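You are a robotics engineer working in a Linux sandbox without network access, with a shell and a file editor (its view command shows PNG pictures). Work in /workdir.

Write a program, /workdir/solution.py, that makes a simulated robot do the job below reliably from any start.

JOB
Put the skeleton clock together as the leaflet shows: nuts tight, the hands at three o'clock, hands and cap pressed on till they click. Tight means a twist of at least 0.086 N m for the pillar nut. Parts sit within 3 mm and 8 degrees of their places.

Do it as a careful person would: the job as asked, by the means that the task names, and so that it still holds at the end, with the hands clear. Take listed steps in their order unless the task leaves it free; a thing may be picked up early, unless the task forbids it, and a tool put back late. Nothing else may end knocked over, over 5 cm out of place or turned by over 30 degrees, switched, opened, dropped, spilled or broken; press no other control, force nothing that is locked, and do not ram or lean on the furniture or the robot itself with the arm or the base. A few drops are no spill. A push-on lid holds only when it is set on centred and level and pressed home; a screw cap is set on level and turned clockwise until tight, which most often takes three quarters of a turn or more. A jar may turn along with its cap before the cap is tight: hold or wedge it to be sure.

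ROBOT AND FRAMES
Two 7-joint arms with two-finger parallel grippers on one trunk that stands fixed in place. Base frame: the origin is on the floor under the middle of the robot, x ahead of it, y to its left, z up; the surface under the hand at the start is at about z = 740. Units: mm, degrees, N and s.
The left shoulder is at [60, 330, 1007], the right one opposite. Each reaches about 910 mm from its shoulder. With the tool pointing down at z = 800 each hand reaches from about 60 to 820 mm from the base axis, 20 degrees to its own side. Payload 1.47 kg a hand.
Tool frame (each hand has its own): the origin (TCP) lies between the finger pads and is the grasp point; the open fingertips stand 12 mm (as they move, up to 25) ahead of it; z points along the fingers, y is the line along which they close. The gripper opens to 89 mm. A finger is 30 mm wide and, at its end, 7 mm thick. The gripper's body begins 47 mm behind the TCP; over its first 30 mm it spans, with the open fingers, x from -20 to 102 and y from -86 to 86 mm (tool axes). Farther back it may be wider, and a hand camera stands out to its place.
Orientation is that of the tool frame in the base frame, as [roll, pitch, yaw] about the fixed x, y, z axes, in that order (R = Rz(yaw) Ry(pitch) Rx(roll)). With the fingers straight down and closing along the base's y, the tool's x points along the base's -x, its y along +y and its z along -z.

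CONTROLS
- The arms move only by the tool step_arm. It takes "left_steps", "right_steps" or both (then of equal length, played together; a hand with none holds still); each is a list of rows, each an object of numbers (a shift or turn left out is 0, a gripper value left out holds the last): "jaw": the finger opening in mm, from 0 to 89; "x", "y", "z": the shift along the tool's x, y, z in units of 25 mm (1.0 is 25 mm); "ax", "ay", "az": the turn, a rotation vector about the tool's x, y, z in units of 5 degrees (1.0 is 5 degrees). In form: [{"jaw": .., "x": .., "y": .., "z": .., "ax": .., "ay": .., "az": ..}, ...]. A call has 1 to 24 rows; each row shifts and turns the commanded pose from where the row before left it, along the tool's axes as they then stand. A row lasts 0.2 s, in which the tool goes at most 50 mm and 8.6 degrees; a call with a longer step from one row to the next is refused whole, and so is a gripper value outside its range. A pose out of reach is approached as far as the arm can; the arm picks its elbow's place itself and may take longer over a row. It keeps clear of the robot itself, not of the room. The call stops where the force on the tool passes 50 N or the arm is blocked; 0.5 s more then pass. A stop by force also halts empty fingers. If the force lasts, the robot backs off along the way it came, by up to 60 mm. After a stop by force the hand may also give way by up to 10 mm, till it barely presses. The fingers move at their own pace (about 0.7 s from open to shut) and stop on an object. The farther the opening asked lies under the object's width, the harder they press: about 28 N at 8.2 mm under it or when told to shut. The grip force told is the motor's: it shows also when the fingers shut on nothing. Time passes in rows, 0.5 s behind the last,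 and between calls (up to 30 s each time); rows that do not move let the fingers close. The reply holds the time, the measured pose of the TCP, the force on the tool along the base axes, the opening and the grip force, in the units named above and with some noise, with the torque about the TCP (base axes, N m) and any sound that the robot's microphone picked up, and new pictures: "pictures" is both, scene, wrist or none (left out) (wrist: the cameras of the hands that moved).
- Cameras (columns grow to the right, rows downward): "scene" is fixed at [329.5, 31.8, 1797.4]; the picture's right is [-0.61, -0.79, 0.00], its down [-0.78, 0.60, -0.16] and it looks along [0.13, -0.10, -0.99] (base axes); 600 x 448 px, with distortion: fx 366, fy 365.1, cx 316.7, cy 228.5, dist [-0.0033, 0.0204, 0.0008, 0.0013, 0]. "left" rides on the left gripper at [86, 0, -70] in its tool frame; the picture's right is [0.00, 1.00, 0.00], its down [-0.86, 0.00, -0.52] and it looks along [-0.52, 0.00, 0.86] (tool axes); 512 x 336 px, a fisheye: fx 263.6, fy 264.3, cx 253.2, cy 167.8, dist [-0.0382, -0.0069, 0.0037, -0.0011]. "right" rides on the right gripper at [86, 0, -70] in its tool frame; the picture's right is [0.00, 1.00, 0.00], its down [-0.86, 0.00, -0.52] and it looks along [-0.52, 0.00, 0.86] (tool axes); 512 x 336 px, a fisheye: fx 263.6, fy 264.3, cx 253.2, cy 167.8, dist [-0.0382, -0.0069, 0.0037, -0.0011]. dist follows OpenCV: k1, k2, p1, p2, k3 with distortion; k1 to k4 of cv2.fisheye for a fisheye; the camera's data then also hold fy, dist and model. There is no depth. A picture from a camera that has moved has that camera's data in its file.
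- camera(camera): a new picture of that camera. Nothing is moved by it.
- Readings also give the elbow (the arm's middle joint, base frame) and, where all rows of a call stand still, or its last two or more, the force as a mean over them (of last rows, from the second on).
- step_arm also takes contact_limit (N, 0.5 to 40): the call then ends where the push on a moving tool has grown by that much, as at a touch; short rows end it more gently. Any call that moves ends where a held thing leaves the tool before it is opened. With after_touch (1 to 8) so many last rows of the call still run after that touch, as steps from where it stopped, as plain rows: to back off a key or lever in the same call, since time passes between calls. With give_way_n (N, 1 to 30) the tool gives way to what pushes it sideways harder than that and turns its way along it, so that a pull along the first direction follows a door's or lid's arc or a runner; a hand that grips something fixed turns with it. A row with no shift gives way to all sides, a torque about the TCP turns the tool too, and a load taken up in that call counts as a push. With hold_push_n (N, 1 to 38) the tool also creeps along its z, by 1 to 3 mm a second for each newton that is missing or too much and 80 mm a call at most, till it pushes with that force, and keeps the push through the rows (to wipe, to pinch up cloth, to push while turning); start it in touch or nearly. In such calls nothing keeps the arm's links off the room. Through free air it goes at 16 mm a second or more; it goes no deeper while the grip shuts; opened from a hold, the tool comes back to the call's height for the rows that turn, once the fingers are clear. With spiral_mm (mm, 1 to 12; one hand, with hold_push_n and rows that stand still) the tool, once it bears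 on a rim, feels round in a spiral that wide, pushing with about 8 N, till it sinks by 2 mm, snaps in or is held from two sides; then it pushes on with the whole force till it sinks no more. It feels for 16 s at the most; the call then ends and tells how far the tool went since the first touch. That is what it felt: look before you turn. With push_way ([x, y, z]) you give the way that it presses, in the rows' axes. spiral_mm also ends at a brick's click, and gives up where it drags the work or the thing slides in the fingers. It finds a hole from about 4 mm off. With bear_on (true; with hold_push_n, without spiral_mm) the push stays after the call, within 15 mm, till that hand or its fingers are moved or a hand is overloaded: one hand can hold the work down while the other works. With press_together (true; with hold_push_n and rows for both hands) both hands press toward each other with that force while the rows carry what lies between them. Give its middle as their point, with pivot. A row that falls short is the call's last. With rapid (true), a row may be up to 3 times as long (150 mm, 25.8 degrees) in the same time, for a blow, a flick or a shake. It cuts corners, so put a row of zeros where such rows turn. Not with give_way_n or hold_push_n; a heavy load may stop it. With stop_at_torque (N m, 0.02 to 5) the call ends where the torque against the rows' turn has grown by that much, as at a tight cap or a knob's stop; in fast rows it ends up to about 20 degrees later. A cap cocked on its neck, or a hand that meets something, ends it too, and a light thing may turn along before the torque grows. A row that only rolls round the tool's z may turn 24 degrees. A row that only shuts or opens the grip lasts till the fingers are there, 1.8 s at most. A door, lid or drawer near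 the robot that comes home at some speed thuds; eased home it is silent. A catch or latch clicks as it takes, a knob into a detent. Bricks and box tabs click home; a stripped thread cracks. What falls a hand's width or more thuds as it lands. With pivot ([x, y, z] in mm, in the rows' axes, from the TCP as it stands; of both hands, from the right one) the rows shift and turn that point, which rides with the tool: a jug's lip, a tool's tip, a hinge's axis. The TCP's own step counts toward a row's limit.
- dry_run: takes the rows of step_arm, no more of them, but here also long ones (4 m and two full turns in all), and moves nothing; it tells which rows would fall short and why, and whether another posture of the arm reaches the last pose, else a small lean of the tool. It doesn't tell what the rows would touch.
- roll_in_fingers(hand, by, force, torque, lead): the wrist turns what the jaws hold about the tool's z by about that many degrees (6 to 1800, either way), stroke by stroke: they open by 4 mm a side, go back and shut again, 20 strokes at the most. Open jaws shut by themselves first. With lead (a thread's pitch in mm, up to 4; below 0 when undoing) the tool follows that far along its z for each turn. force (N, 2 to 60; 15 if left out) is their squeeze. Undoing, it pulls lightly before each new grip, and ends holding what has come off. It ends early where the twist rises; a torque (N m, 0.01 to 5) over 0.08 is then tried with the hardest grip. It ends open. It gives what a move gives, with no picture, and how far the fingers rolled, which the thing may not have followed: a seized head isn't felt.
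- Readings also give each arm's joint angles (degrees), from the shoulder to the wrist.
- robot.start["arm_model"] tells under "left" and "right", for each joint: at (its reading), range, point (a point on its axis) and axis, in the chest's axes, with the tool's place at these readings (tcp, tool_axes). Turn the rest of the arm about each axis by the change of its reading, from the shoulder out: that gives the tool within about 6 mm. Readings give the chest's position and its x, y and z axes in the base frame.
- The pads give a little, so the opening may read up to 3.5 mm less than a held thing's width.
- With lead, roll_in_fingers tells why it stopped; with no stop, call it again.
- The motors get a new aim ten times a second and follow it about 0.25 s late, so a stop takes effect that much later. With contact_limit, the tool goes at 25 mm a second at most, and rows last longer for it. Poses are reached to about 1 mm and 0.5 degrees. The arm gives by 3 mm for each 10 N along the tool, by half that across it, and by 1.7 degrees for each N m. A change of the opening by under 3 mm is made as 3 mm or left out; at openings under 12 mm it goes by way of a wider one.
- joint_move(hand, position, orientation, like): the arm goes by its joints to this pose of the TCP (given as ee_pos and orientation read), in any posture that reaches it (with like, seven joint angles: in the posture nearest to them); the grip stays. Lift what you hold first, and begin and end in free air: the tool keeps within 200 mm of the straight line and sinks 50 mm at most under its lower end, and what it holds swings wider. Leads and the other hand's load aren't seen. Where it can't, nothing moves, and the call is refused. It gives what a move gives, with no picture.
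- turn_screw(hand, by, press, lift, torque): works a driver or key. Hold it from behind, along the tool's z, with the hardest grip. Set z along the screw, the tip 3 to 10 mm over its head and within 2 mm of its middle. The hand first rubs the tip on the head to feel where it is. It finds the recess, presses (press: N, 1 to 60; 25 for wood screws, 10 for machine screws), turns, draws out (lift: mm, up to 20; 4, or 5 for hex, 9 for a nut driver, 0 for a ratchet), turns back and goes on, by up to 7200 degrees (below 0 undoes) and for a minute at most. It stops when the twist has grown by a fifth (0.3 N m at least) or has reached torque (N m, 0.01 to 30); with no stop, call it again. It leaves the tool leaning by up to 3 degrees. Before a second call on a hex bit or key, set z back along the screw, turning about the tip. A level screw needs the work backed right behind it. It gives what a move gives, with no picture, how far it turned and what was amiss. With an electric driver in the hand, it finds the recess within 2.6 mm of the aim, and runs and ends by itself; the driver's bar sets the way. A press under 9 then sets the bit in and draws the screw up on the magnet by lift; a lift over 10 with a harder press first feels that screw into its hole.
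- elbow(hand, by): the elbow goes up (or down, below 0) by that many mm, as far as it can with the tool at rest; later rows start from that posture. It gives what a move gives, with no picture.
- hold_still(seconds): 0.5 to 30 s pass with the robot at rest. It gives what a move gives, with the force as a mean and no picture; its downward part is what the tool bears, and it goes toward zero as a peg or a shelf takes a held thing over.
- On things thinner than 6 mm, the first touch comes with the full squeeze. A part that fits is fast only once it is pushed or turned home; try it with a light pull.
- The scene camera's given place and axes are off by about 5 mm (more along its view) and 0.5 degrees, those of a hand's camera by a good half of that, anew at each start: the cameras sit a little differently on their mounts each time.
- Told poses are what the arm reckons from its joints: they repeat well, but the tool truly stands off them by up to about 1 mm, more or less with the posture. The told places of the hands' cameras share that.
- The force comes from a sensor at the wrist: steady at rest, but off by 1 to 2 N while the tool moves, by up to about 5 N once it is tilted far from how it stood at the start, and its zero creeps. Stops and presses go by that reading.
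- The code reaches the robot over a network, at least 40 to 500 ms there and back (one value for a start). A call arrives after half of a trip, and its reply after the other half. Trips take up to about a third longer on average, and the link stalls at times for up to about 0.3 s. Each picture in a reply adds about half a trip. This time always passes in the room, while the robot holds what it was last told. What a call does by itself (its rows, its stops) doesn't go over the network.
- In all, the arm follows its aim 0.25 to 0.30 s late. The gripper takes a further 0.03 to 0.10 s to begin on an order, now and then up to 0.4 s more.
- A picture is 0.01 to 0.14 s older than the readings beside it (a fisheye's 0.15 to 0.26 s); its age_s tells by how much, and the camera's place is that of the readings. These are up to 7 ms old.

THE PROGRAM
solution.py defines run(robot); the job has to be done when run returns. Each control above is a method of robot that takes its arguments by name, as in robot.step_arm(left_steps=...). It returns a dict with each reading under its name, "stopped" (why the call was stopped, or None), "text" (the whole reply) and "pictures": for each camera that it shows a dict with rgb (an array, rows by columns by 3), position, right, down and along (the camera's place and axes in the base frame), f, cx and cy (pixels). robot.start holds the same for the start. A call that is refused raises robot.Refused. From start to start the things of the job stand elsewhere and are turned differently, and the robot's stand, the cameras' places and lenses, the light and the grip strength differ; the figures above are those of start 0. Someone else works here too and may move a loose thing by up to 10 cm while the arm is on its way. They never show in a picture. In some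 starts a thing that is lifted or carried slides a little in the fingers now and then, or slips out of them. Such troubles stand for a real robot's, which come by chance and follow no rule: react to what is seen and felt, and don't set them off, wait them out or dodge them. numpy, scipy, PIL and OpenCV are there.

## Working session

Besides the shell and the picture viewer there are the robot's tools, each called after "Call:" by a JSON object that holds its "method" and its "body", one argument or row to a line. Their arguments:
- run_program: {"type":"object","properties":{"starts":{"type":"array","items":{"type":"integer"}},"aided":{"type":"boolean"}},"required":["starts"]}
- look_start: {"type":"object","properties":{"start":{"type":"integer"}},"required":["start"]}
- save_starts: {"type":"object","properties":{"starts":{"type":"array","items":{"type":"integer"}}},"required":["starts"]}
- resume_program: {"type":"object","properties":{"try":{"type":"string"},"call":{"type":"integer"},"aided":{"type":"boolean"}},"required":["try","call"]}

Start 0 reads:
clock: 0.0
left_ee_pos: [383.8, 76.6, 1057.3]
left_orientation: [180.0, -0.2, -179.8]
left_wrist_force: [0.0, 0.0, 0.0]
left_moment: [0.0, 0.0, 0.0]
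left_grip_width: 88.8
left_gripper_force: 0.2
left_joint angles: [39.8, -13.1, -1.6, 115.9, -0.3, 77.4, -141.5]
left_elbow: [49.0, 341.2, 1304.0]
right_ee_pos: [581.1, -321.4, 1015.2]
right_orientation: [179.9, 0.1, -180.0]
right_wrist_force: [0.0, 0.0, 0.0]
right_moment: [0.0, 0.0, 0.0]
right_grip_width: 88.8
right_gripper_force: 0.0
right_joint angles: [114.6, -42.5, -88.2, 96.0, -42.5, 86.6, -150.0]
right_elbow: [190.0, -487.2, 1223.9]
chest position: [0.1, -0.1, 1007.0]
chest axes: [[1.0, 0.0, 0.0], [0.0, 1.0, 0.0], [0.0, 0.0, 1.0]]
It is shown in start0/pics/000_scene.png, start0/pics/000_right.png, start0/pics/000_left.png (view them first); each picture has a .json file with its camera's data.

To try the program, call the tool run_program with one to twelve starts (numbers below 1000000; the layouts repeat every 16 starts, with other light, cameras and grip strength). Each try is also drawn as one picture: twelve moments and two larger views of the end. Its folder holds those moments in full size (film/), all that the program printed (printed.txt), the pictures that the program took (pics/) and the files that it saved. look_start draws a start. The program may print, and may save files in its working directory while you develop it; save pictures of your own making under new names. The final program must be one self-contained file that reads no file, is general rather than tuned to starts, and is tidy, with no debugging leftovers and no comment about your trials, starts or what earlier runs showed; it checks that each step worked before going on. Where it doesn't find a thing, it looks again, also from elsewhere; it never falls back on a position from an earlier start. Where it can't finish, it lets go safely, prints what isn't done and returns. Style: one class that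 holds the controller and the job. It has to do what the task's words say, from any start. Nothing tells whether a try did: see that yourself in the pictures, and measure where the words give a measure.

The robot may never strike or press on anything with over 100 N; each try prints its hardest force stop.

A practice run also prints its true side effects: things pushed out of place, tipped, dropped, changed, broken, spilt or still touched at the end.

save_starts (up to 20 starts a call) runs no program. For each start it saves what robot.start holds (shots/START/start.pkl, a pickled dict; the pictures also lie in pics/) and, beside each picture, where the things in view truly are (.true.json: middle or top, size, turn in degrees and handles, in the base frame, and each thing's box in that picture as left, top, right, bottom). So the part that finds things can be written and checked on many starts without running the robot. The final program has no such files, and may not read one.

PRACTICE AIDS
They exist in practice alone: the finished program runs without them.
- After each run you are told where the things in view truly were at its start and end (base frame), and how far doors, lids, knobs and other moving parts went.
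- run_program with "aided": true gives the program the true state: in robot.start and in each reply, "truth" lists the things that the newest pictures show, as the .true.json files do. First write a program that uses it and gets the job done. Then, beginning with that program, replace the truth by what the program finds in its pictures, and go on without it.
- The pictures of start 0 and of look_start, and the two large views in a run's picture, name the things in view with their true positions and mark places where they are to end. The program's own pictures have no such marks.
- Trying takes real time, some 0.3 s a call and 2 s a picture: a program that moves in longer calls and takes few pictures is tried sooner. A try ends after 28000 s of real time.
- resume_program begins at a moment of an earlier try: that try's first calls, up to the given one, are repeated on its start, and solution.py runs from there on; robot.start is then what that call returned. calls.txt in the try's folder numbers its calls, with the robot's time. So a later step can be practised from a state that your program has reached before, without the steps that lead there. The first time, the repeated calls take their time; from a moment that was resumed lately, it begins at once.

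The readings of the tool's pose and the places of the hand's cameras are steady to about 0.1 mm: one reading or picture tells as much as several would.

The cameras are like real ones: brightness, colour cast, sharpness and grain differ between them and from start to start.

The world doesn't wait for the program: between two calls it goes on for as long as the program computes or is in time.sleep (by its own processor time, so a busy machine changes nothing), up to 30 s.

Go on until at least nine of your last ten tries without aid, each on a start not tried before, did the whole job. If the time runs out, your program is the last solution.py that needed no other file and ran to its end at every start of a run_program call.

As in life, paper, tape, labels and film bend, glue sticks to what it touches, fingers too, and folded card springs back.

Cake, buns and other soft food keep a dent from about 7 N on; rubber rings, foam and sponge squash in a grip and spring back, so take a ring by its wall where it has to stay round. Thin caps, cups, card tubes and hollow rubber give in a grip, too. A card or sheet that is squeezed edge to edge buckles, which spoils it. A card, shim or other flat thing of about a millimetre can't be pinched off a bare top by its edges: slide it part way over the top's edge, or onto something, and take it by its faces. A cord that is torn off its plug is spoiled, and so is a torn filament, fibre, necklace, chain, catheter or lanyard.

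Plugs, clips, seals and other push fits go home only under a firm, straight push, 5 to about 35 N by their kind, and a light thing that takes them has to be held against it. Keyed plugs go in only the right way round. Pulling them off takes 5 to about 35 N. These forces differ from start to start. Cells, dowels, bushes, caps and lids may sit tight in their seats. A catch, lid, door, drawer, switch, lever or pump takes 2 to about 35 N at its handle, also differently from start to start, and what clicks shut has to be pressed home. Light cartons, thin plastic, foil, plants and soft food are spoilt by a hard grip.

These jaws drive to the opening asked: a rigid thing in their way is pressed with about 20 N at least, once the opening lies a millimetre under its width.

```bash
cd /workdir; ls -laR . | head -50; cat start0/pics/*.json; nproc; free -g; python3 -c "import cv2, numpy, scipy; print(cv2.__version__, numpy.__version__, scipy.__version__)"
```

```text
.:
total 16
drwxr-xr-x  4 agent agent 4096 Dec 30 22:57 .
drwxr-xr-x 22 root  root  4096 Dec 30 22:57 ..
drwxr-xr-x  2 agent agent 4096 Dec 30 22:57 pics
drwxr-xr-x  3 agent agent 4096 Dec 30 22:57 start0

./pics:
total 8
drwxr-xr-x 2 agent agent 4096 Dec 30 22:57 .
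drwxr-xr-x 4 agent agent 4096 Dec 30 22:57 ..

./start0:
total 12
drwxr-xr-x 3 agent agent 4096 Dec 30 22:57 .
drwxr-xr-x 4 agent agent 4096 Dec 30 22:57 ..
drwxr-xr-x 2 agent agent 4096 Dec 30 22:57 pics

./start0/pics:
total 960
drwxr-xr-x 2 agent agent   4096 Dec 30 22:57 .
drwxr-xr-x 3 agent agent   4096 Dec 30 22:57 ..
-rw-r--r-- 1 agent agent    270 Jan  1  1970 000_left.json
-rw-r--r-- 1 agent agent 278592 Jan  1  1970 000_left.png
-rw-r--r-- 1 agent agent    271 Jan  1  1970 000_right.json
-rw-r--r-- 1 agent agent 265991 Jan  1  1970 000_right.png
-rw-r--r-- 1 agent agent    274 Jan  1  1970 000_scene.json
-rw-r--r-- 1 agent agent 413516 Jan  1  1970 000_scene.png
{"position": [297.4, 76.0, 1127.5], "right": [-0.0017, 1.0, 0.0009], "down": [0.8564, 0.0009, 0.5164], "along": [0.5164, 0.0017, -0.8564], "f": 263.6, "cx": 253.2, "cy": 167.8, "fy": 264.3, "dist": [-0.0382, -0.0069, 0.0037, -0.0011], "model": "fisheye", "age_s": 0.199}{"position": [494.6, -321.6, 1085.1], "right": [0.0019, 1.0, 0.0012], "down": [0.8541, -0.0023, 0.5201], "along": [0.5201, 0.0001, -0.8541], "f": 263.6, "cx": 253.2, "cy": 167.8, "fy": 264.3, "dist": [-0.0382, -0.0069, 0.0037, -0.0011], "model": "fisheye", "age_s": 0.23}{"position": [329.5, 31.8, 1797.4], "right": [-0.6107, -0.7919, 0.0], "down": [-0.7811, 0.6023, -0.1649], "along": [0.1306, -0.1007, -0.9863], "f": 366.0, "cx": 316.7, "cy": 228.5, "fy": 365.1, "dist": [-0.0033, 0.0204, 0.0008, 0.0013, 0], "model": "radial", "age_s": 0.115}2
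               total        used        free      shared  buff/cache   available
Mem:               3           0           3           0           0           3
Swap:              0           0           0
4.12.0 2.3.5 1.16.1
```

View /workdir/start0/pics/000_scene.png

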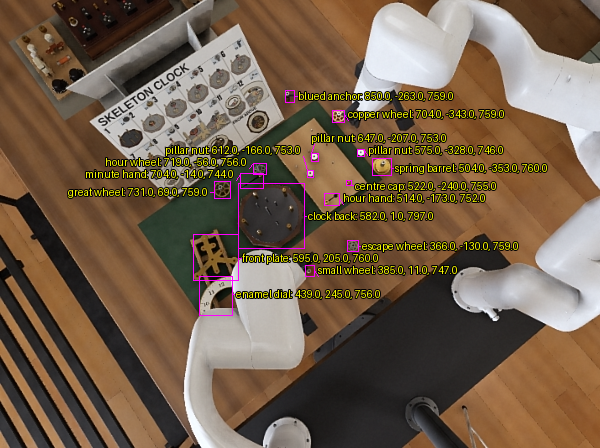

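View /workdir/start0/pics/000_right.png

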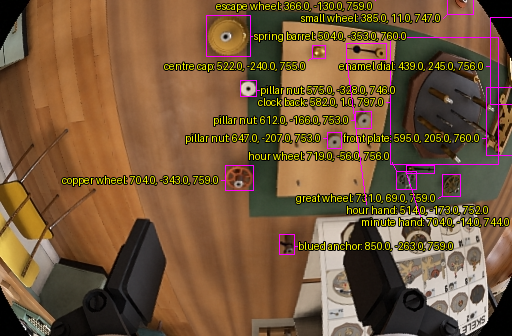

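View /workdir/start0/pics/000_left.png

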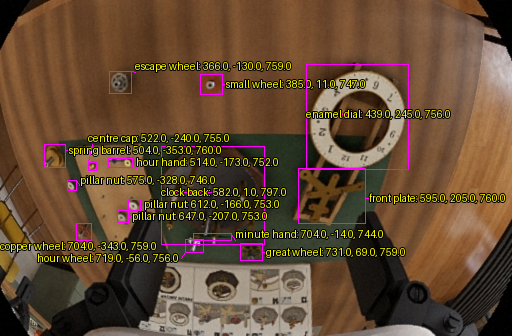

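Call:
{"method": "save_starts", "body": {
  "starts": [0,1,2,3,4,5,6,7,8,9,10,11,12,13,14,15]
}}

```text
shots/0: start.pkl, pics/000_scene.true.json, pics/000_right.true.json, pics/000_left.true.json
shots/1: start.pkl, pics/000_scene.true.json, pics/000_right.true.json, pics/000_left.true.json
shots/2: start.pkl, pics/000_scene.true.json, pics/000_right.true.json, pics/000_left.true.json
shots/3: start.pkl, pics/000_scene.true.json, pics/000_right.true.json, pics/000_left.true.json
shots/4: start.pkl, pics/000_scene.true.json, pics/000_right.true.json, pics/000_left.true.json
shots/5: start.pkl, pics/000_scene.true.json, pics/000_right.true.json, pics/000_left.true.json
shots/6: start.pkl, pics/000_scene.true.json, pics/000_right.true.json, pics/000_left.true.json
shots/7: start.pkl, pics/000_scene.true.json, pics/000_right.true.json, pics/000_left.true.json
shots/8: start.pkl, pics/000_scene.true.json, pics/000_right.true.json, pics/000_left.true.json
shots/9: start.pkl, pics/000_scene.true.json, pics/000_right.true.json, pics/000_left.true.json
shots/10: start.pkl, pics/000_scene.true.json, pics/000_right.true.json, pics/000_left.true.json
shots/11: start.pkl, pics/000_scene.true.json, pics/000_right.true.json, pics/000_left.true.json
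shots/12: start.pkl, pics/000_scene.true.json, pics/000_right.true.json, pics/000_left.true.json
shots/13: start.pkl, pics/000_scene.true.json, pics/000_right.true.json, pics/000_left.true.json
shots/14: start.pkl, pics/000_scene.true.json, pics/000_right.true.json, pics/000_left.true.json
shots/15: start.pkl, pics/000_scene.true.json, pics/000_right.true.json, pics/000_left.true.json
```

```bash
cd /workdir; ls -la shots/0 shots/0/pics; cat shots/0/pics/000_scene.true.json; python3 -c "
import pickle
s=pickle.load(open('shots/0/start.pkl','rb'))
for k,v in s.items():
    if k=='pictures':
        for c,p in v.items(): print(c,{a:(b if a!='rgb' else b.shape) for a,b in p.items()})
    else: print(k,':',v)
"
```

```text
shots/0:
total 1816
drwxr-xr-x  3 agent agent    4096 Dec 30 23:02 .
drwxr-xr-x 18 agent agent    4096 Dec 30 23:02 ..
drwxr-xr-x  2 agent agent    4096 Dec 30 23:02 pics
-rw-r--r--  1 agent agent 1843547 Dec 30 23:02 start.pkl

shots/0/pics:
total 940
drwxr-xr-x 2 agent agent   4096 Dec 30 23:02 .
drwxr-xr-x 3 agent agent   4096 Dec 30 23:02 ..
-rw-r--r-- 1 agent agent    270 Jan  1  1970 000_left.json
-rw-r--r-- 1 agent agent 269996 Jan  1  1970 000_left.png
-rw-r--r-- 1 agent agent   2716 Jan  1  1970 000_left.true.json
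-rw-r--r-- 1 agent agent    271 Jan  1  1970 000_right.json
-rw-r--r-- 1 agent agent 248027 Jan  1  1970 000_right.png
-rw-r--r-- 1 agent agent   2746 Jan  1  1970 000_right.true.json
-rw-r--r-- 1 agent agent    274 Jan  1  1970 000_scene.json
-rw-r--r-- 1 agent agent 407351 Jan  1  1970 000_scene.png
-rw-r--r-- 1 agent agent   2757 Jan  1  1970 000_scene.true.json
{"time_s": 0.0, "things": [{"name": "clock back", "centre": [582.0, 1.0, 797.0], "size": [185.0, 185.0, 115.0], "yaw": -89.0, "tilt": 0, "foot_top_z": [740.0, 855.0], "box": [238, 183, 304, 248]}, {"name": "spring barrel", "centre": [504.0, -353.0, 760.0], "size": [54.0, 54.0, 39.0], "yaw": 40.0, "tilt": 0, "foot_top_z": [740.0, 779.0], "box": [372, 158, 391, 175]}, {"name": "great wheel", "centre": [731.0, 69.0, 759.0], "size": [49.0, 49.0, 39.0], "yaw": -179.0, "tilt": 0, "foot_top_z": [740.0, 779.0], "box": [214, 181, 230, 198]}, {"name": "copper wheel", "centre": [704.0, -343.0, 759.0], "size": [41.0, 41.0, 39.0], "yaw": 164.0, "tilt": 0, "foot_top_z": [740.0, 779.0], "box": [332, 110, 344, 122]}, {"name": "escape wheel", "centre": [366.0, -130.0, 759.0], "size": [32.0, 32.0, 39.0], "yaw": 153.0, "tilt": 0, "foot_top_z": [740.0, 779.0], "box": [347, 240, 358, 251]}, {"name": "blued anchor", "centre": [850.0, -263.0, 759.0], "size": [21.0, 33.0, 39.0], "yaw": -68.0, "tilt": 0, "foot_top_z": [740.0, 779.0], "box": [285, 90, 294, 102]}, {"name": "front plate", "centre": [595.0, 205.0, 760.0], "size": [133.0, 118.0, 17.0], "yaw": -104.0, "tilt": 0, "foot_top_z": [752.0, 769.0], "box": [193, 234, 238, 280]}, {"name": "small wheel", "centre": [385.0, 11.0, 747.0], "size": [32.0, 32.0, 14.0], "yaw": -152.0, "tilt": 0, "foot_top_z": [740.0, 754.0], "box": [305, 265, 314, 276]}, {"name": "hour wheel", "centre": [719.0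, -56.0, 756.0], "size": [39.0, 39.0, 25.0], "yaw": -81.0, "tilt": 27, "foot_top_z": [733.0, 779.0], "box": [253, 163, 266, 174]}, {"name": "enamel dial", "centre": [439.0, 245.0, 756.0], "size": [170.0, 170.0, 8.0], "yaw": -104.0, "tilt": 0, "foot_top_z": [752.0, 760.0], "box": [199, 276, 232, 315]}, {"name": "pillar nut", "centre": [612.0, -166.0, 753.0], "size": [20.0, 20.0, 11.0], "yaw": -169.0, "tilt": 0, "foot_top_z": [748.0, 759.0], "box": [307, 170, 313, 177]}, {"name": "pillar nut", "centre": [647.0, -207.0, 753.0], "size": [20.0, 20.0, 11.0], "yaw": -146.0, "tilt": 0, "foot_top_z": [748.0, 759.0], "box": [311, 153, 318, 161]}, {"name": "pillar nut", "centre": [575.0, -328.0, 746.0], "size": [20.0, 20.0, 11.0], "yaw": -90.0, "tilt": 0, "foot_top_z": [740.0, 751.0], "box": [357, 149, 364, 156]}, {"name": "hour hand", "centre": [514.0, -173.0, 752.0], "size": [55.0, 13.0, 9.0], "yaw": -90.0, "tilt": 0, "foot_top_z": [748.0, 757.0], "box": [324, 193, 339, 205]}, {"name": "minute hand", "centre": [704.0, -14.0, 744.0], "size": [13.0, 81.0, 9.0], "yaw": -3.0, "tilt": 0, "foot_top_z": [740.0, 749.0], "box": [240, 173, 263, 188]}, {"name": "centre cap", "centre": [522.0, -240.0, 755.0], "size": [14.0, 14.0, 13.0], "yaw": 174.0, "tilt": 0, "foot_top_z": [748.0, 761.0], "box": [346, 180, 351, 185]}]}stopped : None
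text : clock: 0.0
left_ee_pos: [383.8, 76.6, 1057.3]
left_orientation: [180.0, -0.2, -179.8]
left_wrist_force: [0.0, 0.0, 0.0]
left_moment: [0.0, 0.0, 0.0]
left_grip_width: 88.8
left_gripper_force: 0.2
left_joint angles: [39.8, -13.1, -1.6, 115.9, -0.3, 77.4, -141.5]
left_elbow: [49.0, 341.2, 1304.0]
right_ee_pos: [581.1, -321.4, 1015.2]
right_orientation: [179.9, 0.1, -180.0]
right_wrist_force: [0.0, 0.0, 0.0]
right_moment: [0.0, 0.0, 0.0]
right_grip_width: 88.8
right_gripper_force: 0.0
right_joint angles: [114.6, -42.5, -88.2, 96.0, -42.5, 86.6, -150.0]
right_elbow: [190.0, -487.2, 1223.9]
chest position: [0.1, -0.1, 1007.0]
chest axes: [[1.0, 0.0, 0.0], [0.0, 1.0, 0.0], [0.0, 0.0, 1.0]]
clock : 0.0
left_ee_pos : [383.8, 76.6, 1057.3]
left_orientation : [180.0, -0.2, -179.8]
left_wrist_force : [0.0, 0.0, 0.0]
left_moment : [0.0, 0.0, 0.0]
left_grip_width : 88.8
left_gripper_force : 0.2
left_joint angles : [39.8, -13.1, -1.6, 115.9, -0.3, 77.4, -141.5]
left_elbow : [49.0, 341.2, 1304.0]
right_ee_pos : [581.1, -321.4, 1015.2]
right_orientation : [179.9, 0.1, -180.0]
right_wrist_force : [0.0, 0.0, 0.0]
right_moment : [0.0, 0.0, 0.0]
right_grip_width : 88.8
right_gripper_force : 0.0
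right_joint angles : [114.6, -42.5, -88.2, 96.0, -42.5, 86.6, -150.0]
right_elbow : [190.0, -487.2, 1223.9]
chest position : [0.1, -0.1, 1007.0]
chest axes : [[1.0, 0.0, 0.0], [0.0, 1.0, 0.0], [0.0, 0.0, 1.0]]
scene {'position': array([ 329.5,   31.8, 1797.4]), 'right': array([-0.6107, -0.7919,  0.    ]), 'down': array([-0.7811,  0.6023, -0.1649]), 'along': array([ 0.1306, -0.1007, -0.9863]), 'f': 366.0, 'cx': 316.7, 'cy': 228.5, 'fy': 365.1, 'dist': array([-0.0033,  0.0204,  0.0008,  0.0013,  0.    ]), 'model': 'radial', 'age_s': 0.115, 'rgb': (448, 600, 3)}
right {'position': array([ 494.6, -321.6, 1085.1]), 'right': array([0.0019, 1.    , 0.0012]), 'down': array([ 0.8541, -0.0023,  0.5201]), 'along': array([ 5.201e-01,  1.000e-04, -8.541e-01]), 'f': 263.6, 'cx': 253.2, 'cy': 167.8, 'fy': 264.3, 'dist': array([-0.0382, -0.0069,  0.0037, -0.0011]), 'model': 'fisheye', 'age_s': 0.23, 'rgb': (336, 512, 3)}
left {'position': array([ 297.4,   76. , 1127.5]), 'right': array([-1.7e-03,  1.0e+00,  9.0e-04]), 'down': array([0.8564, 0.0009, 0.5164]), 'along': array([ 0.5164,  0.0017, -0.8564]), 'f': 263.6, 'cx': 253.2, 'cy': 167.8, 'fy': 264.3, 'dist': array([-0.0382, -0.0069,  0.0037, -0.0011]), 'model': 'fisheye', 'age_s': 0.199, 'rgb': (336, 512, 3)}
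arm_model : {'left': {'at': [39.81, -13.14, -1.59, 115.91, -0.31, 77.38, -141.52], 'range': [[-175.0, 175.0], [-116.0, 118.0], [-175.0, 175.0], [-3.0, 181.0], [-175.0, 175.0], [-95.0, 178.0], [-175.0, 175.0]], 'point': [[60.0, 330.0, 0.0], [60.0, 330.0, 0.0], [8.8, 372.7, 285.3], [49.0, 341.1, 297.3], [324.7, 123.6, 297.1], [324.7, 123.6, 297.1], [384.1, 76.5, 199.9]], 'axis': [[0.0, 0.0, -1.0], [0.6403, 0.7681, 0.0], [0.1747, -0.1456, -0.9738], [0.6192, 0.7852, -0.0063], [-0.7649, 0.605, 0.2211], [0.6202, 0.7845, -0.0011], [0.0027, -0.0008, 1.0]], 'slides': [False, False, False, False, False, False, False], 'tcp': [383.7, 76.7, 50.1], 'tool_axes': [[-1.0, -0.0027, 0.0027], [-0.0027, 1.0, 0.0008], [-0.0027, 0.0008, -1.0]]}, 'right': {'at': [114.61, -42.45, -88.21, 96.03, -42.5, 86.63, -149.96], 'range': [[-175.0, 175.0], [-116.0, 118.0], [-175.0, 175.0], [-3.0, 181.0], [-175.0, 175.0], [-95.0, 178.0], [-175.0, 175.0]], 'point': [[60.0, -330.0, 0.0], [60.0, -330.0, 0.0], [142.4, -509.8, 216.2], [189.6, -486.9, 217.3], [514.7, -359.7, 255.0], [514.7, -359.7, 255.0], [580.7, -321.5, 158.1]], 'axis': [[0.0, 0.0, 1.0], [-0.9092, -0.4164, 0.0], [0.2811, -0.6137, 0.7378], [-0.3354, 0.6575, 0.6747], [0.8647, 0.4991, -0.0565], [-0.4999, 0.8661, 0.0002], [0.0018, 0.0013, -1.0]], 'slides': [False, False, False, False, False, False, False], 'tcp': [581.0, -321.3, 8.3], 'tool_axes': [[-1.0, 0.0008, -0.0018], [0.0008, 1.0, 0.0013], [0.0018, 0.0013, -1.0]]}}
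```

```bash
cd /workdir; mkdir -p v; python3 -c "
import cv2, numpy as np
ims=[cv2.imread(f'shots/{i}/pics/000_scene.png') for i in range(16)]
for k in range(4):
    a=ims[4*k:4*k+4]
    m=np.vstack([np.hstack(a[:2]),np.hstack(a[2:])])
    m=cv2.resize(m,None,fx=1.5,fy=1.5,interpolation=cv2.INTER_CUBIC)
    cv2.imwrite(f'v/scenes{k}.png',m)
"
python3 -c "
import json
for i in range(16):
    th={}
    for c in ['scene','left','right']:
        for t in json.load(open(f'shots/{i}/pics/000_{c}.true.json'))['things']:
            th[(t['name'],tuple(t['centre']))]=t
    print('---',i)
    for k,t in th.items(): print('  ',t['name'],t['centre'],t['size'],t['yaw'],t['tilt'],t['foot_top_z'],{a:b for a,b in t.items() if a not in ('name','centre','size','yaw','tilt','foot_top_z','box')} or '')
" | head -330
```

```text
--- 0
   clock back [582.0, 1.0, 797.0] [185.0, 185.0, 115.0] -89.0 0 [740.0, 855.0] 
   spring barrel [504.0, -353.0, 760.0] [54.0, 54.0, 39.0] 40.0 0 [740.0, 779.0] 
   great wheel [731.0, 69.0, 759.0] [49.0, 49.0, 39.0] -179.0 0 [740.0, 779.0] 
   copper wheel [704.0, -343.0, 759.0] [41.0, 41.0, 39.0] 164.0 0 [740.0, 779.0] 
   escape wheel [366.0, -130.0, 759.0] [32.0, 32.0, 39.0] 153.0 0 [740.0, 779.0] 
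   blued anchor [850.0, -263.0, 759.0] [21.0, 33.0, 39.0] -68.0 0 [740.0, 779.0] 
   front plate [595.0, 205.0, 760.0] [133.0, 118.0, 17.0] -104.0 0 [752.0, 769.0] 
   small wheel [385.0, 11.0, 747.0] [32.0, 32.0, 14.0] -152.0 0 [740.0, 754.0] 
   hour wheel [719.0, -56.0, 756.0] [39.0, 39.0, 25.0] -81.0 27 [733.0, 779.0] 
   enamel dial [439.0, 245.0, 756.0] [170.0, 170.0, 8.0] -104.0 0 [752.0, 760.0] 
   pillar nut [612.0, -166.0, 753.0] [20.0, 20.0, 11.0] -169.0 0 [748.0, 759.0] 
   pillar nut [647.0, -207.0, 753.0] [20.0, 20.0, 11.0] -146.0 0 [748.0, 759.0] 
   pillar nut [575.0, -328.0, 746.0] [20.0, 20.0, 11.0] -90.0 0 [740.0, 751.0] 
   hour hand [514.0, -173.0, 752.0] [55.0, 13.0, 9.0] -90.0 0 [748.0, 757.0] 
   minute hand [704.0, -14.0, 744.0] [13.0, 81.0, 9.0] -3.0 0 [740.0, 749.0] 
   centre cap [522.0, -240.0, 755.0] [14.0, 14.0, 13.0] 174.0 0 [748.0, 761.0] 
--- 1
   clock back [590.0, 50.0, 797.0] [185.0, 185.0, 115.0] -90.0 0 [740.0, 855.0] 
   spring barrel [557.0, -333.0, 760.0] [54.0, 54.0, 39.0] -16.0 0 [740.0, 779.0] 
   great wheel [671.0, -301.0, 759.0] [49.0, 49.0, 39.0] 73.0 0 [740.0, 779.0] 
   copper wheel [868.0, -262.0, 759.0] [41.0, 41.0, 39.0] 135.0 0 [740.0, 779.0] 
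   escape wheel [615.0, -180.0, 767.0] [32.0, 32.0, 39.0] -113.0 0 [748.0, 787.0] 
   blued anchor [751.0, -55.0, 759.0] [21.0, 33.0, 39.0] 112.0 0 [740.0, 779.0] 
   front plate [655.0, 304.0, 760.0] [133.0, 118.0, 17.0] -83.0 0 [752.0, 769.0] 
   small wheel [361.0, 67.0, 747.0] [32.0, 32.0, 14.0] -90.0 0 [740.0, 754.0] 
   hour wheel [417.0, -194.0, 752.0] [39.0, 39.0, 25.0] -152.0 0 [740.0, 765.0] 
   enamel dial [495.0, 284.0, 756.0] [170.0, 170.0, 8.0] -83.0 0 [752.0, 760.0] 
   pillar nut [603.0, -65.0, 749.0] [20.0, 20.0, 11.0] 86.0 27 [740.0, 759.0] 
   pillar nut [550.0, -126.0, 753.0] [20.0, 20.0, 11.0] 157.0 0 [748.0, 759.0] 
   pillar nut [566.0, -182.0, 753.0] [20.0, 20.0, 11.0] 103.0 0 [748.0, 759.0] 
   hour hand [433.0, 1.0, 744.0] [55.0, 13.0, 9.0] -87.0 0 [740.0, 749.0] 
   minute hand [742.0, -13.0, 744.0] [13.0, 81.0, 9.0] 92.0 0 [740.0, 749.0] 
   centre cap [520.0, -190.0, 754.0] [14.0, 14.0, 13.0] 155.0 0 [748.0, 761.0] 
--- 2
   clock back [595.0, 101.0, 797.0] [185.0, 185.0, 115.0] -92.0 0 [740.0, 855.0] 
   spring barrel [871.0, -196.0, 760.0] [54.0, 54.0, 39.0] -75.0 0 [740.0, 779.0] 
   great wheel [588.0, -294.0, 759.0] [49.0, 49.0, 39.0] 141.0 0 [740.0, 779.0] 
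   copper wheel [672.0, -225.0, 759.0] [41.0, 41.0, 39.0] -174.0 0 [740.0, 779.0] 
   escape wheel [411.0, 91.0, 759.0] [32.0, 32.0, 39.0] -1.0 0 [740.0, 779.0] 
   blued anchor [365.0, -93.0, 759.0] [21.0, 33.0, 39.0] -105.0 0 [740.0, 779.0] 
   front plate [662.0, 306.0, 760.0] [133.0, 118.0, 17.0] -89.0 0 [752.0, 769.0] 
   small wheel [592.0, -30.0, 755.0] [32.0, 32.0, 14.0] 84.0 0 [748.0, 761.0] 
   hour wheel [353.0, 1.0, 752.0] [39.0, 39.0, 25.0] -121.0 0 [740.0, 765.0] 
   enamel dial [501.0, 303.0, 756.0] [170.0, 170.0, 8.0] -89.0 0 [752.0, 760.0] 
   pillar nut [560.0, -114.0, 753.0] [20.0, 20.0, 11.0] -169.0 0 [748.0, 759.0] 
   pillar nut [599.0, -128.0, 753.0] [20.0, 20.0, 11.0] -97.0 0 [748.0, 759.0] 
   pillar nut [469.0, -254.0, 746.0] [20.0, 20.0, 11.0] -19.0 0 [740.0, 751.0] 
   hour hand [499.0, -35.0, 752.0] [55.0, 13.0, 9.0] -131.0 0 [748.0, 757.0] 
   minute hand [718.0, 92.0, 744.0] [13.0, 81.0, 9.0] -2.0 0 [740.0, 749.0] 
   centre cap [580.0, -226.0, 747.0] [14.0, 14.0, 13.0] -47.0 0 [740.0, 753.0] 
--- 3
   clock back [618.0, 48.0, 797.0] [185.0, 185.0, 115.0] -92.0 0 [740.0, 855.0] 
   spring barrel [419.0, 19.0, 760.0] [54.0, 54.0, 39.0] 114.0 0 [740.0, 779.0] 
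   great wheel [412.0, -207.0, 759.0] [49.0, 49.0, 39.0] 133.0 0 [740.0, 779.0] 
   copper wheel [800.0, -322.0, 759.0] [41.0, 41.0, 39.0] 33.0 0 [740.0, 779.0] 
   escape wheel [661.0, -130.0, 767.0] [32.0, 32.0, 39.0] -122.0 0 [748.0, 787.0] 
   blued anchor [642.0, -343.0, 759.0] [21.0, 33.0, 39.0] 13.0 0 [740.0, 779.0] 
   front plate [752.0, 281.0, 760.0] [133.0, 118.0, 17.0] -91.0 0 [752.0, 769.0] 
   small wheel [591.0, -219.0, 755.0] [32.0, 32.0, 14.0] 77.0 0 [748.0, 761.0] 
   hour wheel [770.0, -106.0, 760.0] [39.0, 39.0, 25.0] 76.0 0 [748.0, 773.0] 
   enamel dial [590.0, 284.0, 756.0] [170.0, 170.0, 8.0] -91.0 0 [752.0, 760.0] 
   pillar nut [713.0, -116.0, 753.0] [20.0, 20.0, 11.0] 45.0 0 [748.0, 759.0] 
   pillar nut [588.0, -147.0, 753.0] [20.0, 20.0, 11.0] -103.0 0 [748.0, 759.0] 
   pillar nut [678.0, -231.0, 753.0] [20.0, 20.0, 11.0] 39.0 0 [748.0, 759.0] 
   hour hand [553.0, -92.0, 752.0] [55.0, 13.0, 9.0] -117.0 0 [748.0, 757.0] 
   minute hand [789.0, -5.0, 744.0] [13.0, 81.0, 9.0] -110.0 0 [740.0, 749.0] 
   centre cap [493.0, -211.0, 747.0] [14.0, 14.0, 13.0] 121.0 0 [740.0, 753.0] 
--- 4
   clock back [570.0, 50.0, 797.0] [185.0, 185.0, 115.0] -90.0 0 [740.0, 855.0] 
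   spring barrel [742.0, 64.0, 764.0] [54.0, 54.0, 39.0] -16.0 13 [738.0, 791.0] 
   great wheel [411.0, -249.0, 759.0] [49.0, 49.0, 39.0] 167.0 0 [740.0, 779.0] 
   copper wheel [784.0, -229.0, 759.0] [41.0, 41.0, 39.0] -99.0 0 [740.0, 779.0] 
   escape wheel [403.0, 117.0, 759.0] [32.0, 32.0, 39.0] 145.0 0 [740.0, 779.0] 
   blued anchor [366.0, -118.0, 759.0] [21.0, 33.0, 39.0] 11.0 0 [740.0, 779.0] 
   front plate [677.0, 257.0, 760.0] [133.0, 118.0, 17.0] -90.0 0 [752.0, 769.0] 
   small wheel [619.0, -220.0, 755.0] [32.0, 32.0, 14.0] -170.0 0 [748.0, 761.0] 
   hour wheel [582.0, -291.0, 752.0] [39.0, 39.0, 25.0] -57.0 0 [740.0, 765.0] 
   enamel dial [516.0, 256.0, 756.0] [170.0, 170.0, 8.0] -90.0 0 [752.0, 760.0] 
   pillar nut [541.0, -122.0, 753.0] [20.0, 20.0, 11.0] 176.0 0 [748.0, 759.0] 
   pillar nut [548.0, -155.0, 753.0] [20.0, 20.0, 11.0] 90.0 0 [748.0, 759.0] 
   pillar nut [560.0, -225.0, 753.0] [20.0, 20.0, 11.0] -2.0 0 [748.0, 759.0] 
   hour hand [352.0, -19.0, 744.0] [55.0, 13.0, 9.0] -175.0 0 [740.0, 749.0] 
   minute hand [734.0, 71.0, 744.0] [13.0, 81.0, 9.0] 4.0 0 [740.0, 749.0] 
   centre cap [397.0, -179.0, 747.0] [14.0, 14.0, 13.0] 139.0 0 [740.0, 753.0] 
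--- 5
   clock back [690.0, 50.0, 797.0] [185.0, 185.0, 115.0] -90.0 0 [740.0, 855.0] 
   spring barrel [840.0, 129.0, 760.0] [54.0, 54.0, 39.0] 123.0 0 [740.0, 779.0] 
   great wheel [839.0, -79.0, 767.0] [49.0, 49.0, 39.0] -72.0 0 [748.0, 787.0] 
   copper wheel [478.0, -119.0, 759.0] [41.0, 41.0, 39.0] 7.0 0 [740.0, 779.0] 
   escape wheel [526.0, -38.0, 759.0] [32.0, 32.0, 39.0] 144.0 0 [740.0, 779.0] 
   blued anchor [477.0, -232.0, 759.0] [21.0, 33.0, 39.0] 168.0 0 [740.0, 779.0] 
   front plate [775.0, 286.0, 760.0] [133.0, 118.0, 17.0] -81.0 0 [752.0, 769.0] 
   small wheel [775.0, -323.0, 747.0] [32.0, 32.0, 14.0] 165.0 0 [740.0, 754.0] 
   hour wheel [847.0, -291.0, 752.0] [39.0, 39.0, 25.0] -172.0 0 [740.0, 765.0] 
   enamel dial [616.0, 260.0, 756.0] [170.0, 170.0, 8.0] -81.0 0 [752.0, 760.0] 
   pillar nut [702.0, -58.0, 750.0] [20.0, 20.0, 11.0] 3.0 90 [738.0, 761.0] 
   pillar nut [651.0, -160.0, 753.0] [20.0, 20.0, 11.0] -91.0 0 [748.0, 759.0] 
   pillar nut [662.0, -299.0, 746.0] [20.0, 20.0, 11.0] 114.0 0 [740.0, 751.0] 
   hour hand [635.0, -83.0, 752.0] [55.0, 13.0, 9.0] -21.0 0 [748.0, 757.0] 
   minute hand [840.0, 19.0, 744.0] [13.0, 81.0, 9.0] 15.0 0 [740.0, 749.0] 
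   centre cap [700.0, -310.0, 747.0] [14.0, 14.0, 13.0] 144.0 0 [740.0, 753.0] 
--- 6
   clock back [667.0, 146.0, 797.0] [185.0, 185.0, 115.0] 91.0 0 [740.0, 855.0] 
   spring barrel [768.0, -263.0, 760.0] [54.0, 54.0, 39.0] 136.0 0 [740.0, 779.0] 
   great wheel [834.0, 210.0, 759.0] [49.0, 49.0, 39.0] -134.0 0 [740.0, 779.0] 
   copper wheel [517.0, -143.0, 759.0] [41.0, 41.0, 39.0] -17.0 0 [740.0, 779.0] 
   escape wheel [693.0, -130.0, 767.0] [32.0, 32.0, 39.0] -84.0 0 [748.0, 787.0] 
   blued anchor [564.0, -120.0, 747.0] [21.0, 33.0, 39.0] -170.0 73 [731.0, 764.0] 
   front plate [772.0, 446.0, 755.0] [133.0, 118.0, 17.0] -16.0 7 [739.0, 772.0] 
   small wheel [866.0, 74.0, 747.0] [32.0, 32.0, 14.0] 99.0 0 [740.0, 754.0] 
   hour wheel [471.0, 50.0, 752.0] [39.0, 39.0, 25.0] -57.0 0 [740.0, 765.0] 
   enamel dial [586.0, 390.0, 756.0] [170.0, 170.0, 8.0] -99.0 0 [752.0, 760.0] 
   pillar nut [704.0, 21.0, 753.0] [20.0, 20.0, 11.0] -1.0 0 [748.0, 759.0] 
   pillar nut [674.0, -76.0, 753.0] [20.0, 20.0, 11.0] -33.0 0 [748.0, 759.0] 
   pillar nut [676.0, -198.0, 746.0] [20.0, 20.0, 11.0] -26.0 0 [740.0, 751.0] 
   hour hand [575.0, -47.0, 746.0] [55.0, 13.0, 9.0] -86.0 90 [738.0, 753.0] 
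   minute hand [804.0, 104.0, 744.0] [13.0, 81.0, 9.0] -3.0 0 [740.0, 749.0] 
   centre cap [446.0, -58.0, 747.0] [14.0, 14.0, 13.0] -49.0 0 [740.0, 753.0] 
--- 7
   clock back [590.0, 50.0, 797.0] [185.0, 185.0, 115.0] -90.0 0 [740.0, 855.0] 
   spring barrel [892.0, -231.0, 760.0] [54.0, 54.0, 39.0] 178.0 0 [740.0, 779.0] 
   great wheel [383.0, -68.0, 759.0] [49.0, 49.0, 39.0] 107.0 0 [740.0, 779.0] 
   copper wheel [597.0, -300.0, 759.0] [41.0, 41.0, 39.0] -150.0 0 [740.0, 779.0] 
   escape wheel [762.0, -25.0, 759.0] [32.0, 32.0, 39.0] -99.0 0 [740.0, 779.0] 
   blued anchor [389.0, -180.0, 759.0] [21.0, 33.0, 39.0] -62.0 0 [740.0, 779.0] 
   front plate [734.0, 258.0, 760.0] [133.0, 118.0, 17.0] -90.0 0 [752.0, 769.0] 
   small wheel [444.0, 164.0, 747.0] [32.0, 32.0, 14.0] 104.0 0 [740.0, 754.0] 
   hour wheel [618.0, -221.0, 760.0] [39.0, 39.0, 25.0] 52.0 0 [748.0, 773.0] 
   enamel dial [572.0, 258.0, 756.0] [170.0, 170.0, 8.0] -90.0 0 [752.0, 760.0] 
   pillar nut [583.0, -69.0, 751.0] [20.0, 20.0, 11.0] -135.0 44 [737.0, 764.0] 
   pillar nut [582.0, -138.0, 753.0] [20.0, 20.0, 11.0] 118.0 0 [748.0, 759.0] 
   pillar nut [548.0, -210.0, 753.0] [20.0, 20.0, 11.0] 90.0 0 [748.0, 759.0] 
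   hour hand [387.0, 35.0, 744.0] [55.0, 13.0, 9.0] 47.0 0 [740.0, 749.0] 
   minute hand [738.0, 40.0, 744.0] [13.0, 81.0, 9.0] 5.0 0 [740.0, 749.0] 
   centre cap [384.0, -225.0, 747.0] [14.0, 14.0, 13.0] -80.0 0 [740.0, 753.0] 
--- 8
   clock back [564.0, -51.0, 797.0] [185.0, 185.0, 115.0] -91.0 0 [740.0, 855.0] 
   spring barrel [662.0, -391.0, 760.0] [54.0, 54.0, 39.0] 70.0 0 [740.0, 779.0] 
   great wheel [418.0, -133.0, 759.0] [49.0, 49.0, 39.0] -131.0 0 [740.0, 779.0] 
   copper wheel [689.0, -71.0, 756.0] [41.0, 41.0, 39.0] 137.0 56 [721.0, 790.0] 
   escape wheel [699.0, 67.0, 759.0] [32.0, 32.0, 39.0] 125.0 0 [740.0, 779.0] 
   blued anchor [408.0, -229.0, 759.0] [21.0, 33.0, 39.0] 114.0 0 [740.0, 779.0] 
   front plate [693.0, 182.0, 760.0] [133.0, 118.0, 17.0] -89.0 0 [752.0, 769.0] 
   small wheel [347.0, -182.0, 747.0] [32.0, 32.0, 14.0] 36.0 0 [740.0, 754.0] 
   hour wheel [816.0, -350.0, 752.0] [39.0, 39.0, 25.0] 120.0 0 [740.0, 765.0] 
   enamel dial [532.0, 180.0, 756.0] [170.0, 170.0, 8.0] -89.0 0 [752.0, 760.0] 
   pillar nut [626.0, -195.0, 753.0] [20.0, 20.0, 11.0] 40.0 0 [748.0, 759.0] 
   pillar nut [551.0, -238.0, 753.0] [20.0, 20.0, 11.0] 5.0 0 [748.0, 759.0] 
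   pillar nut [589.0, -365.0, 746.0] [20.0, 20.0, 11.0] -156.0 0 [740.0, 751.0] 
   hour hand [503.0, -221.0, 752.0] [55.0, 13.0, 9.0] -90.0 0 [748.0, 757.0] 
   minute hand [715.0, -89.0, 744.0] [13.0, 81.0, 9.0] 6.0 0 [740.0, 749.0] 
   centre cap [423.0, -278.0, 747.0] [14.0, 14.0, 13.0] 38.0 0 [740.0, 753.0] 
--- 9
   clock back [541.0, -50.0, 797.0] [185.0, 185.0, 115.0] 88.0 0 [740.0, 855.0] 
   spring barrel [717.0, -69.0, 760.0] [54.0, 54.0, 39.0] -14.0 0 [740.0, 779.0] 
   great wheel [797.0, -193.0, 767.0] [49.0, 49.0, 39.0] 75.0 0 [748.0, 787.0] 
   copper wheel [779.0, -395.0, 759.0] [41.0, 41.0, 39.0] 74.0 0 [740.0, 779.0] 
   escape wheel [475.0, -322.0, 759.0] [32.0, 32.0, 39.0] 179.0 0 [740.0, 779.0] 
   blued anchor [799.0, -138.0, 748.0] [21.0, 33.0, 39.0] 1.0 90 [729.0, 767.0] 
   front plate [700.0, 193.0, 760.0] [133.0, 118.0, 17.0] -94.0 0 [752.0, 769.0] 
   small wheel [682.0, 66.0, 747.0] [32.0, 32.0, 14.0] -33.0 0 [740.0, 754.0] 
   hour wheel [706.0, -368.0, 752.0] [39.0, 39.0, 25.0] -98.0 0 [740.0, 765.0] 
   enamel dial [539.0, 204.0, 756.0] [170.0, 170.0, 8.0] -94.0 0 [752.0, 760.0] 
   pillar nut [622.0, -177.0, 753.0] [20.0, 20.0, 11.0] 140.0 0 [748.0, 759.0] 
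   pillar nut [610.0, -228.0, 753.0] [20.0, 20.0, 11.0] -126.0 0 [748.0, 759.0] 
   pillar nut [593.0, -325.0, 753.0] [20.0, 20.0, 11.0] -29.0 0 [748.0, 759.0] 
   hour hand [454.0, -225.0, 744.0] [55.0, 13.0, 9.0] -109.0 0 [740.0, 749.0] 
   minute hand [798.0, -72.0, 744.0] [13.0, 81.0, 9.0] -12.0 0 [740.0, 749.0] 
   centre cap [526.0, -377.0, 747.0] [14.0, 14.0, 13.0] -28.0 0 [740.0, 753.0] 
--- 10
   clock back [622.0, 158.0, 797.0] [185.0, 185.0, 115.0] -87.0 0 [740.0, 855.0] 
   spring barrel [712.0, -225.0, 760.0] [54.0, 54.0, 39.0] 87.0 0 [740.0, 779.0] 
   great wheel [767.0, 156.0, 759.0] [49.0, 49.0, 39.0] 80.0 0 [740.0, 779.0] 
   copper wheel [543.0, -29.0, 767.0] [41.0, 41.0, 39.0] -106.0 0 [748.0, 787.0] 
   escape wheel [750.0, -159.0, 759.0] [32.0, 32.0, 39.0] 95.0 0 [740.0, 779.0] 
   blued anchor [812.0, -197.0, 759.0] [21.0, 33.0, 39.0] -78.0 0 [740.0, 779.0] 
   front plate [720.0, 418.0, 760.0] [133.0, 118.0, 17.0] -80.0 0 [752.0, 769.0] 
   small wheel [539.0, -89.0, 755.0] [32.0, 32.0, 14.0] -63.0 0 [748.0, 761.0] 
   hour wheel [693.0, -64.0, 760.0] [39.0, 39.0, 25.0] 97.0 0 [748.0, 773.0] 
   enamel dial [561.0, 391.0, 756.0] [170.0, 170.0, 8.0] -80.0 0 [752.0, 760.0] 
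   pillar nut [610.0, 37.0, 750.0] [20.0, 20.0, 11.0] 1.0 90 [736.0, 763.0] 
   pillar nut [606.0, -25.0, 753.0] [20.0, 20.0, 11.0] -7.0 0 [748.0, 759.0] 
   pillar nut [490.0, -116.0, 746.0] [20.0, 20.0, 11.0] 168.0 0 [740.0, 751.0] 
   hour hand [471.0, 43.0, 744.0] [55.0, 13.0, 9.0] -15.0 0 [740.0, 749.0] 
   minute hand [787.0, 133.0, 744.0] [13.0, 81.0, 9.0] -3.0 0 [740.0, 749.0] 
   centre cap [565.0, -151.0, 747.0] [14.0, 14.0, 13.0] -5.0 90 [739.0, 755.0] 
--- 11
   clock back [590.0, 100.0, 797.0] [185.0, 185.0, 115.0] -90.0 0 [740.0, 855.0] 
   spring barrel [661.0, -253.0, 760.0] [54.0, 54.0, 39.0] 11.0 0 [740.0, 779.0] 
   great wheel [397.0, -26.0, 759.0] [49.0, 49.0, 39.0] 138.0 0 [740.0, 779.0] 
   copper wheel [716.0, -75.0, 767.0] [41.0, 41.0, 39.0] 164.0 0 [748.0, 787.0] 
   escape wheel [788.0, -149.0, 759.0] [32.0, 32.0, 39.0] 1.0 0 [740.0, 779.0] 
   blued anchor [752.0, 7.0, 759.0] [21.0, 33.0, 39.0] 139.0 0 [740.0, 779.0] 
   front plate [727.0, 307.0, 760.0] [133.0, 118.0, 17.0] -91.0 0 [752.0, 769.0] 
   small wheel [814.0, -215.0, 747.0] [32.0, 32.0, 14.0] 47.0 0 [740.0, 754.0] 
   hour wheel [649.0, -109.0, 760.0] [39.0, 39.0, 25.0] -22.0 0 [748.0, 773.0] 
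   enamel dial [565.0, 311.0, 756.0] [170.0, 170.0, 8.0] -91.0 0 [752.0, 760.0] 
   pillar nut [548.0, -50.0, 753.0] [20.0, 20.0, 11.0] 90.0 0 [748.0, 759.0] 
   pillar nut [548.0, -105.0, 753.0] [20.0, 20.0, 11.0] 90.0 0 [748.0, 759.0] 
   pillar nut [460.0, -219.0, 746.0] [20.0, 20.0, 11.0] -61.0 0 [740.0, 751.0] 
   hour hand [495.0, -46.0, 752.0] [55.0, 13.0, 9.0] -56.0 0 [748.0, 757.0] 
   minute hand [742.0, 86.0, 744.0] [13.0, 81.0, 9.0] 50.0 0 [740.0, 749.0] 
   centre cap [388.0, -110.0, 747.0] [14.0, 14.0, 13.0] 146.0 0 [740.0, 753.0] 
--- 12
   clock back [585.0, 39.0, 797.0] [185.0, 185.0, 115.0] -90.0 0 [740.0, 855.0] 
   spring barrel [529.0, -206.0, 767.0] [54.0, 54.0, 39.0] 14.0 0 [748.0, 787.0] 
   great wheel [866.0, -209.0, 759.0] [49.0, 49.0, 39.0] -34.0 0 [740.0, 779.0] 
   copper wheel [716.0, -263.0, 756.0] [41.0, 41.0, 39.0] -178.0 56 [725.0, 786.0] 
   escape wheel [548.0, -328.0, 759.0] [32.0, 32.0, 39.0] 102.0 0 [740.0, 779.0] 
   blued anchor [629.0, -364.0, 759.0] [21.0, 33.0, 39.0] -92.0 0 [740.0, 779.0] 
   front plate [632.0, 307.0, 760.0] [133.0, 118.0, 17.0] -88.0 0 [752.0, 769.0] 
   small wheel [393.0, -145.0, 747.0] [32.0, 32.0, 14.0] -147.0 0 [740.0, 754.0] 
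   hour wheel [690.0, -314.0, 752.0] [39.0, 39.0, 25.0] 161.0 0 [740.0, 765.0] 
   enamel dial [471.0, 302.0, 756.0] [170.0, 170.0, 8.0] -88.0 0 [752.0, 760.0] 
   pillar nut [632.0, -102.0, 753.0] [20.0, 20.0, 11.0] 106.0 0 [748.0, 759.0] 
   pillar nut [582.0, -124.0, 753.0] [20.0, 20.0, 11.0] -12.0 0 [748.0, 759.0] 
   pillar nut [598.0, -225.0, 753.0] [20.0, 20.0, 11.0] -41.0 0 [748.0, 759.0] 
   hour hand [476.0, -94.0, 752.0] [55.0, 13.0, 9.0] 140.0 0 [748.0, 757.0] 
   minute hand [741.0, 6.0, 744.0] [13.0, 81.0, 9.0] 149.0 0 [740.0, 749.0] 
   centre cap [406.0, -202.0, 747.0] [14.0, 14.0, 13.0] -178.0 0 [740.0, 753.0] 
--- 13
   clock back [596.0, 10.0, 797.0] [185.0, 185.0, 115.0] -87.0 0 [740.0, 855.0] 
   spring barrel [309.0, -222.0, 760.0] [54.0, 54.0, 39.0] 9.0 0 [740.0, 779.0] 
   great wheel [785.0, -260.0, 759.0] [49.0, 49.0, 39.0] 104.0 44 [725.0, 793.0] 
   copper wheel [783.0, -338.0, 759.0] [41.0, 41.0, 39.0] -58.0 0 [740.0, 779.0] 
   escape wheel [730.0, -117.0, 759.0] [32.0, 32.0, 39.0] -100.0 0 [740.0, 779.0] 
   blued anchor [342.0, -112.0, 759.0] [21.0, 33.0, 39.0] 85.0 0 [740.0, 779.0] 
   front plate [680.0, 259.0, 760.0] [133.0, 118.0, 17.0] -78.0 0 [752.0, 769.0] 
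   small wheel [418.0, -230.0, 747.0] [32.0, 32.0, 14.0] -177.0 0 [740.0, 754.0] 
   hour wheel [373.0, -30.0, 752.0] [39.0, 39.0, 25.0] -34.0 0 [740.0, 765.0] 
   enamel dial [522.0, 226.0, 756.0] [170.0, 170.0, 8.0] -78.0 0 [752.0, 760.0] 
   pillar nut [589.0, -183.0, 753.0] [20.0, 20.0, 11.0] -117.0 0 [748.0, 759.0] 
   pillar nut [548.0, -205.0, 753.0] [20.0, 20.0, 11.0] 90.0 0 [748.0, 759.0] 
   pillar nut [599.0, -374.0, 746.0] [20.0, 20.0, 11.0] 119.0 0 [740.0, 751.0] 
   hour hand [508.0, -200.0, 752.0] [55.0, 13.0, 9.0] -104.0 0 [748.0, 757.0] 
   minute hand [741.0, -42.0, 744.0] [13.0, 81.0, 9.0] -3.0 0 [740.0, 749.0] 
   centre cap [634.0, -305.0, 747.0] [14.0, 14.0, 13.0] -158.0 0 [740.0, 753.0] 
--- 14
   clock back [598.0, 58.0, 797.0] [185.0, 185.0, 115.0] -93.0 0 [740.0, 855.0] 
   spring barrel [636.0, -319.0, 760.0] [54.0, 54.0, 39.0] -82.0 0 [740.0, 779.0] 
   great wheel [815.0, -210.0, 759.0] [49.0, 49.0, 39.0] -30.0 0 [740.0, 779.0] 
   copper wheel [753.0, -35.0, 759.0] [41.0, 41.0, 39.0] 73.0 0 [740.0, 779.0] 
   escape wheel [392.0, 73.0, 759.0] [32.0, 32.0, 39.0] 90.0 0 [740.0, 779.0] 
   blued anchor [566.0, -310.0, 759.0] [21.0, 33.0, 39.0] -81.0 0 [740.0, 779.0] 
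   front plate [709.0, 274.0, 760.0] [133.0, 118.0, 17.0] -89.0 0 [752.0, 769.0] 
   small wheel [606.0, -167.0, 755.0] [32.0, 32.0, 14.0] 71.0 0 [748.0, 761.0] 
   hour wheel [695.0, -200.0, 760.0] [39.0, 39.0, 25.0] 77.0 0 [748.0, 773.0] 
   enamel dial [547.0, 273.0, 756.0] [170.0, 170.0, 8.0] -89.0 0 [752.0, 760.0] 
   pillar nut [548.0, -100.0, 753.0] [20.0, 20.0, 11.0] 90.0 0 [748.0, 759.0] 
   pillar nut [548.0, -155.0, 753.0] [20.0, 20.0, 11.0] 90.0 0 [748.0, 759.0] 
   pillar nut [436.0, -296.0, 746.0] [20.0, 20.0, 11.0] -41.0 0 [740.0, 751.0] 
   hour hand [423.0, -84.0, 744.0] [55.0, 13.0, 9.0] 148.0 0 [740.0, 749.0] 
   minute hand [757.0, 92.0, 744.0] [13.0, 81.0, 9.0] -15.0 0 [740.0, 749.0] 
   centre cap [348.0, -93.0, 747.0] [14.0, 14.0, 13.0] -163.0 0 [740.0, 753.0] 
--- 15
   clock back [602.0, 103.0, 797.0] [185.0, 185.0, 115.0] -90.0 0 [740.0, 855.0] 
   spring barrel [617.0, -44.0, 767.0] [54.0, 54.0, 39.0] -91.0 0 [748.0, 787.0] 
   great wheel [720.0, -262.0, 759.0] [49.0, 49.0, 39.0] 124.0 0 [740.0, 779.0] 
   copper wheel [327.0, 6.0, 759.0] [41.0, 41.0, 39.0] -162.0 0 [740.0, 779.0] 
   escape wheel [763.0, -116.0, 755.0] [32.0, 32.0, 39.0] -71.0 86 [735.0, 775.0] 
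   blued anchor [749.0, 68.0, 759.0] [21.0, 33.0, 39.0] -47.0 0 [740.0, 779.0] 
   front plate [771.0, 424.0, 753.0] [133.0, 118.0, 17.0] -92.0 7 [733.0, 773.0] 
   small wheel [447.0, 200.0, 747.0] [32.0, 32.0, 14.0] 130.0 0 [740.0, 754.0] 
   hour wheel [408.0, 125.0, 752.0] [39.0, 39.0, 25.0] -170.0 0 [740.0, 765.0] 
   enamel dial [558.0, 376.0, 756.0] [170.0, 170.0, 8.0] -102.0 0 [752.0, 760.0] 
   pillar nut [548.0, -50.0, 753.0] [20.0, 20.0, 11.0] 90.0 0 [748.0, 759.0] 
   pillar nut [610.0, -118.0, 753.0] [20.0, 20.0, 11.0] -45.0 0 [748.0, 759.0] 
   pillar nut [531.0, -222.0, 746.0] [20.0, 20.0, 11.0] -67.0 0 [740.0, 751.0] 
   hour hand [530.0, -100.0, 752.0] [55.0, 13.0, 9.0] -87.0 0 [748.0, 757.0] 
   minute hand [777.0, -44.0, 744.0] [13.0, 81.0, 9.0] 171.0 0 [740.0, 749.0] 
   centre cap [415.0, -118.0, 747.0] [14.0, 14.0, 13.0] -67.0 0 [740.0, 753.0] 
```

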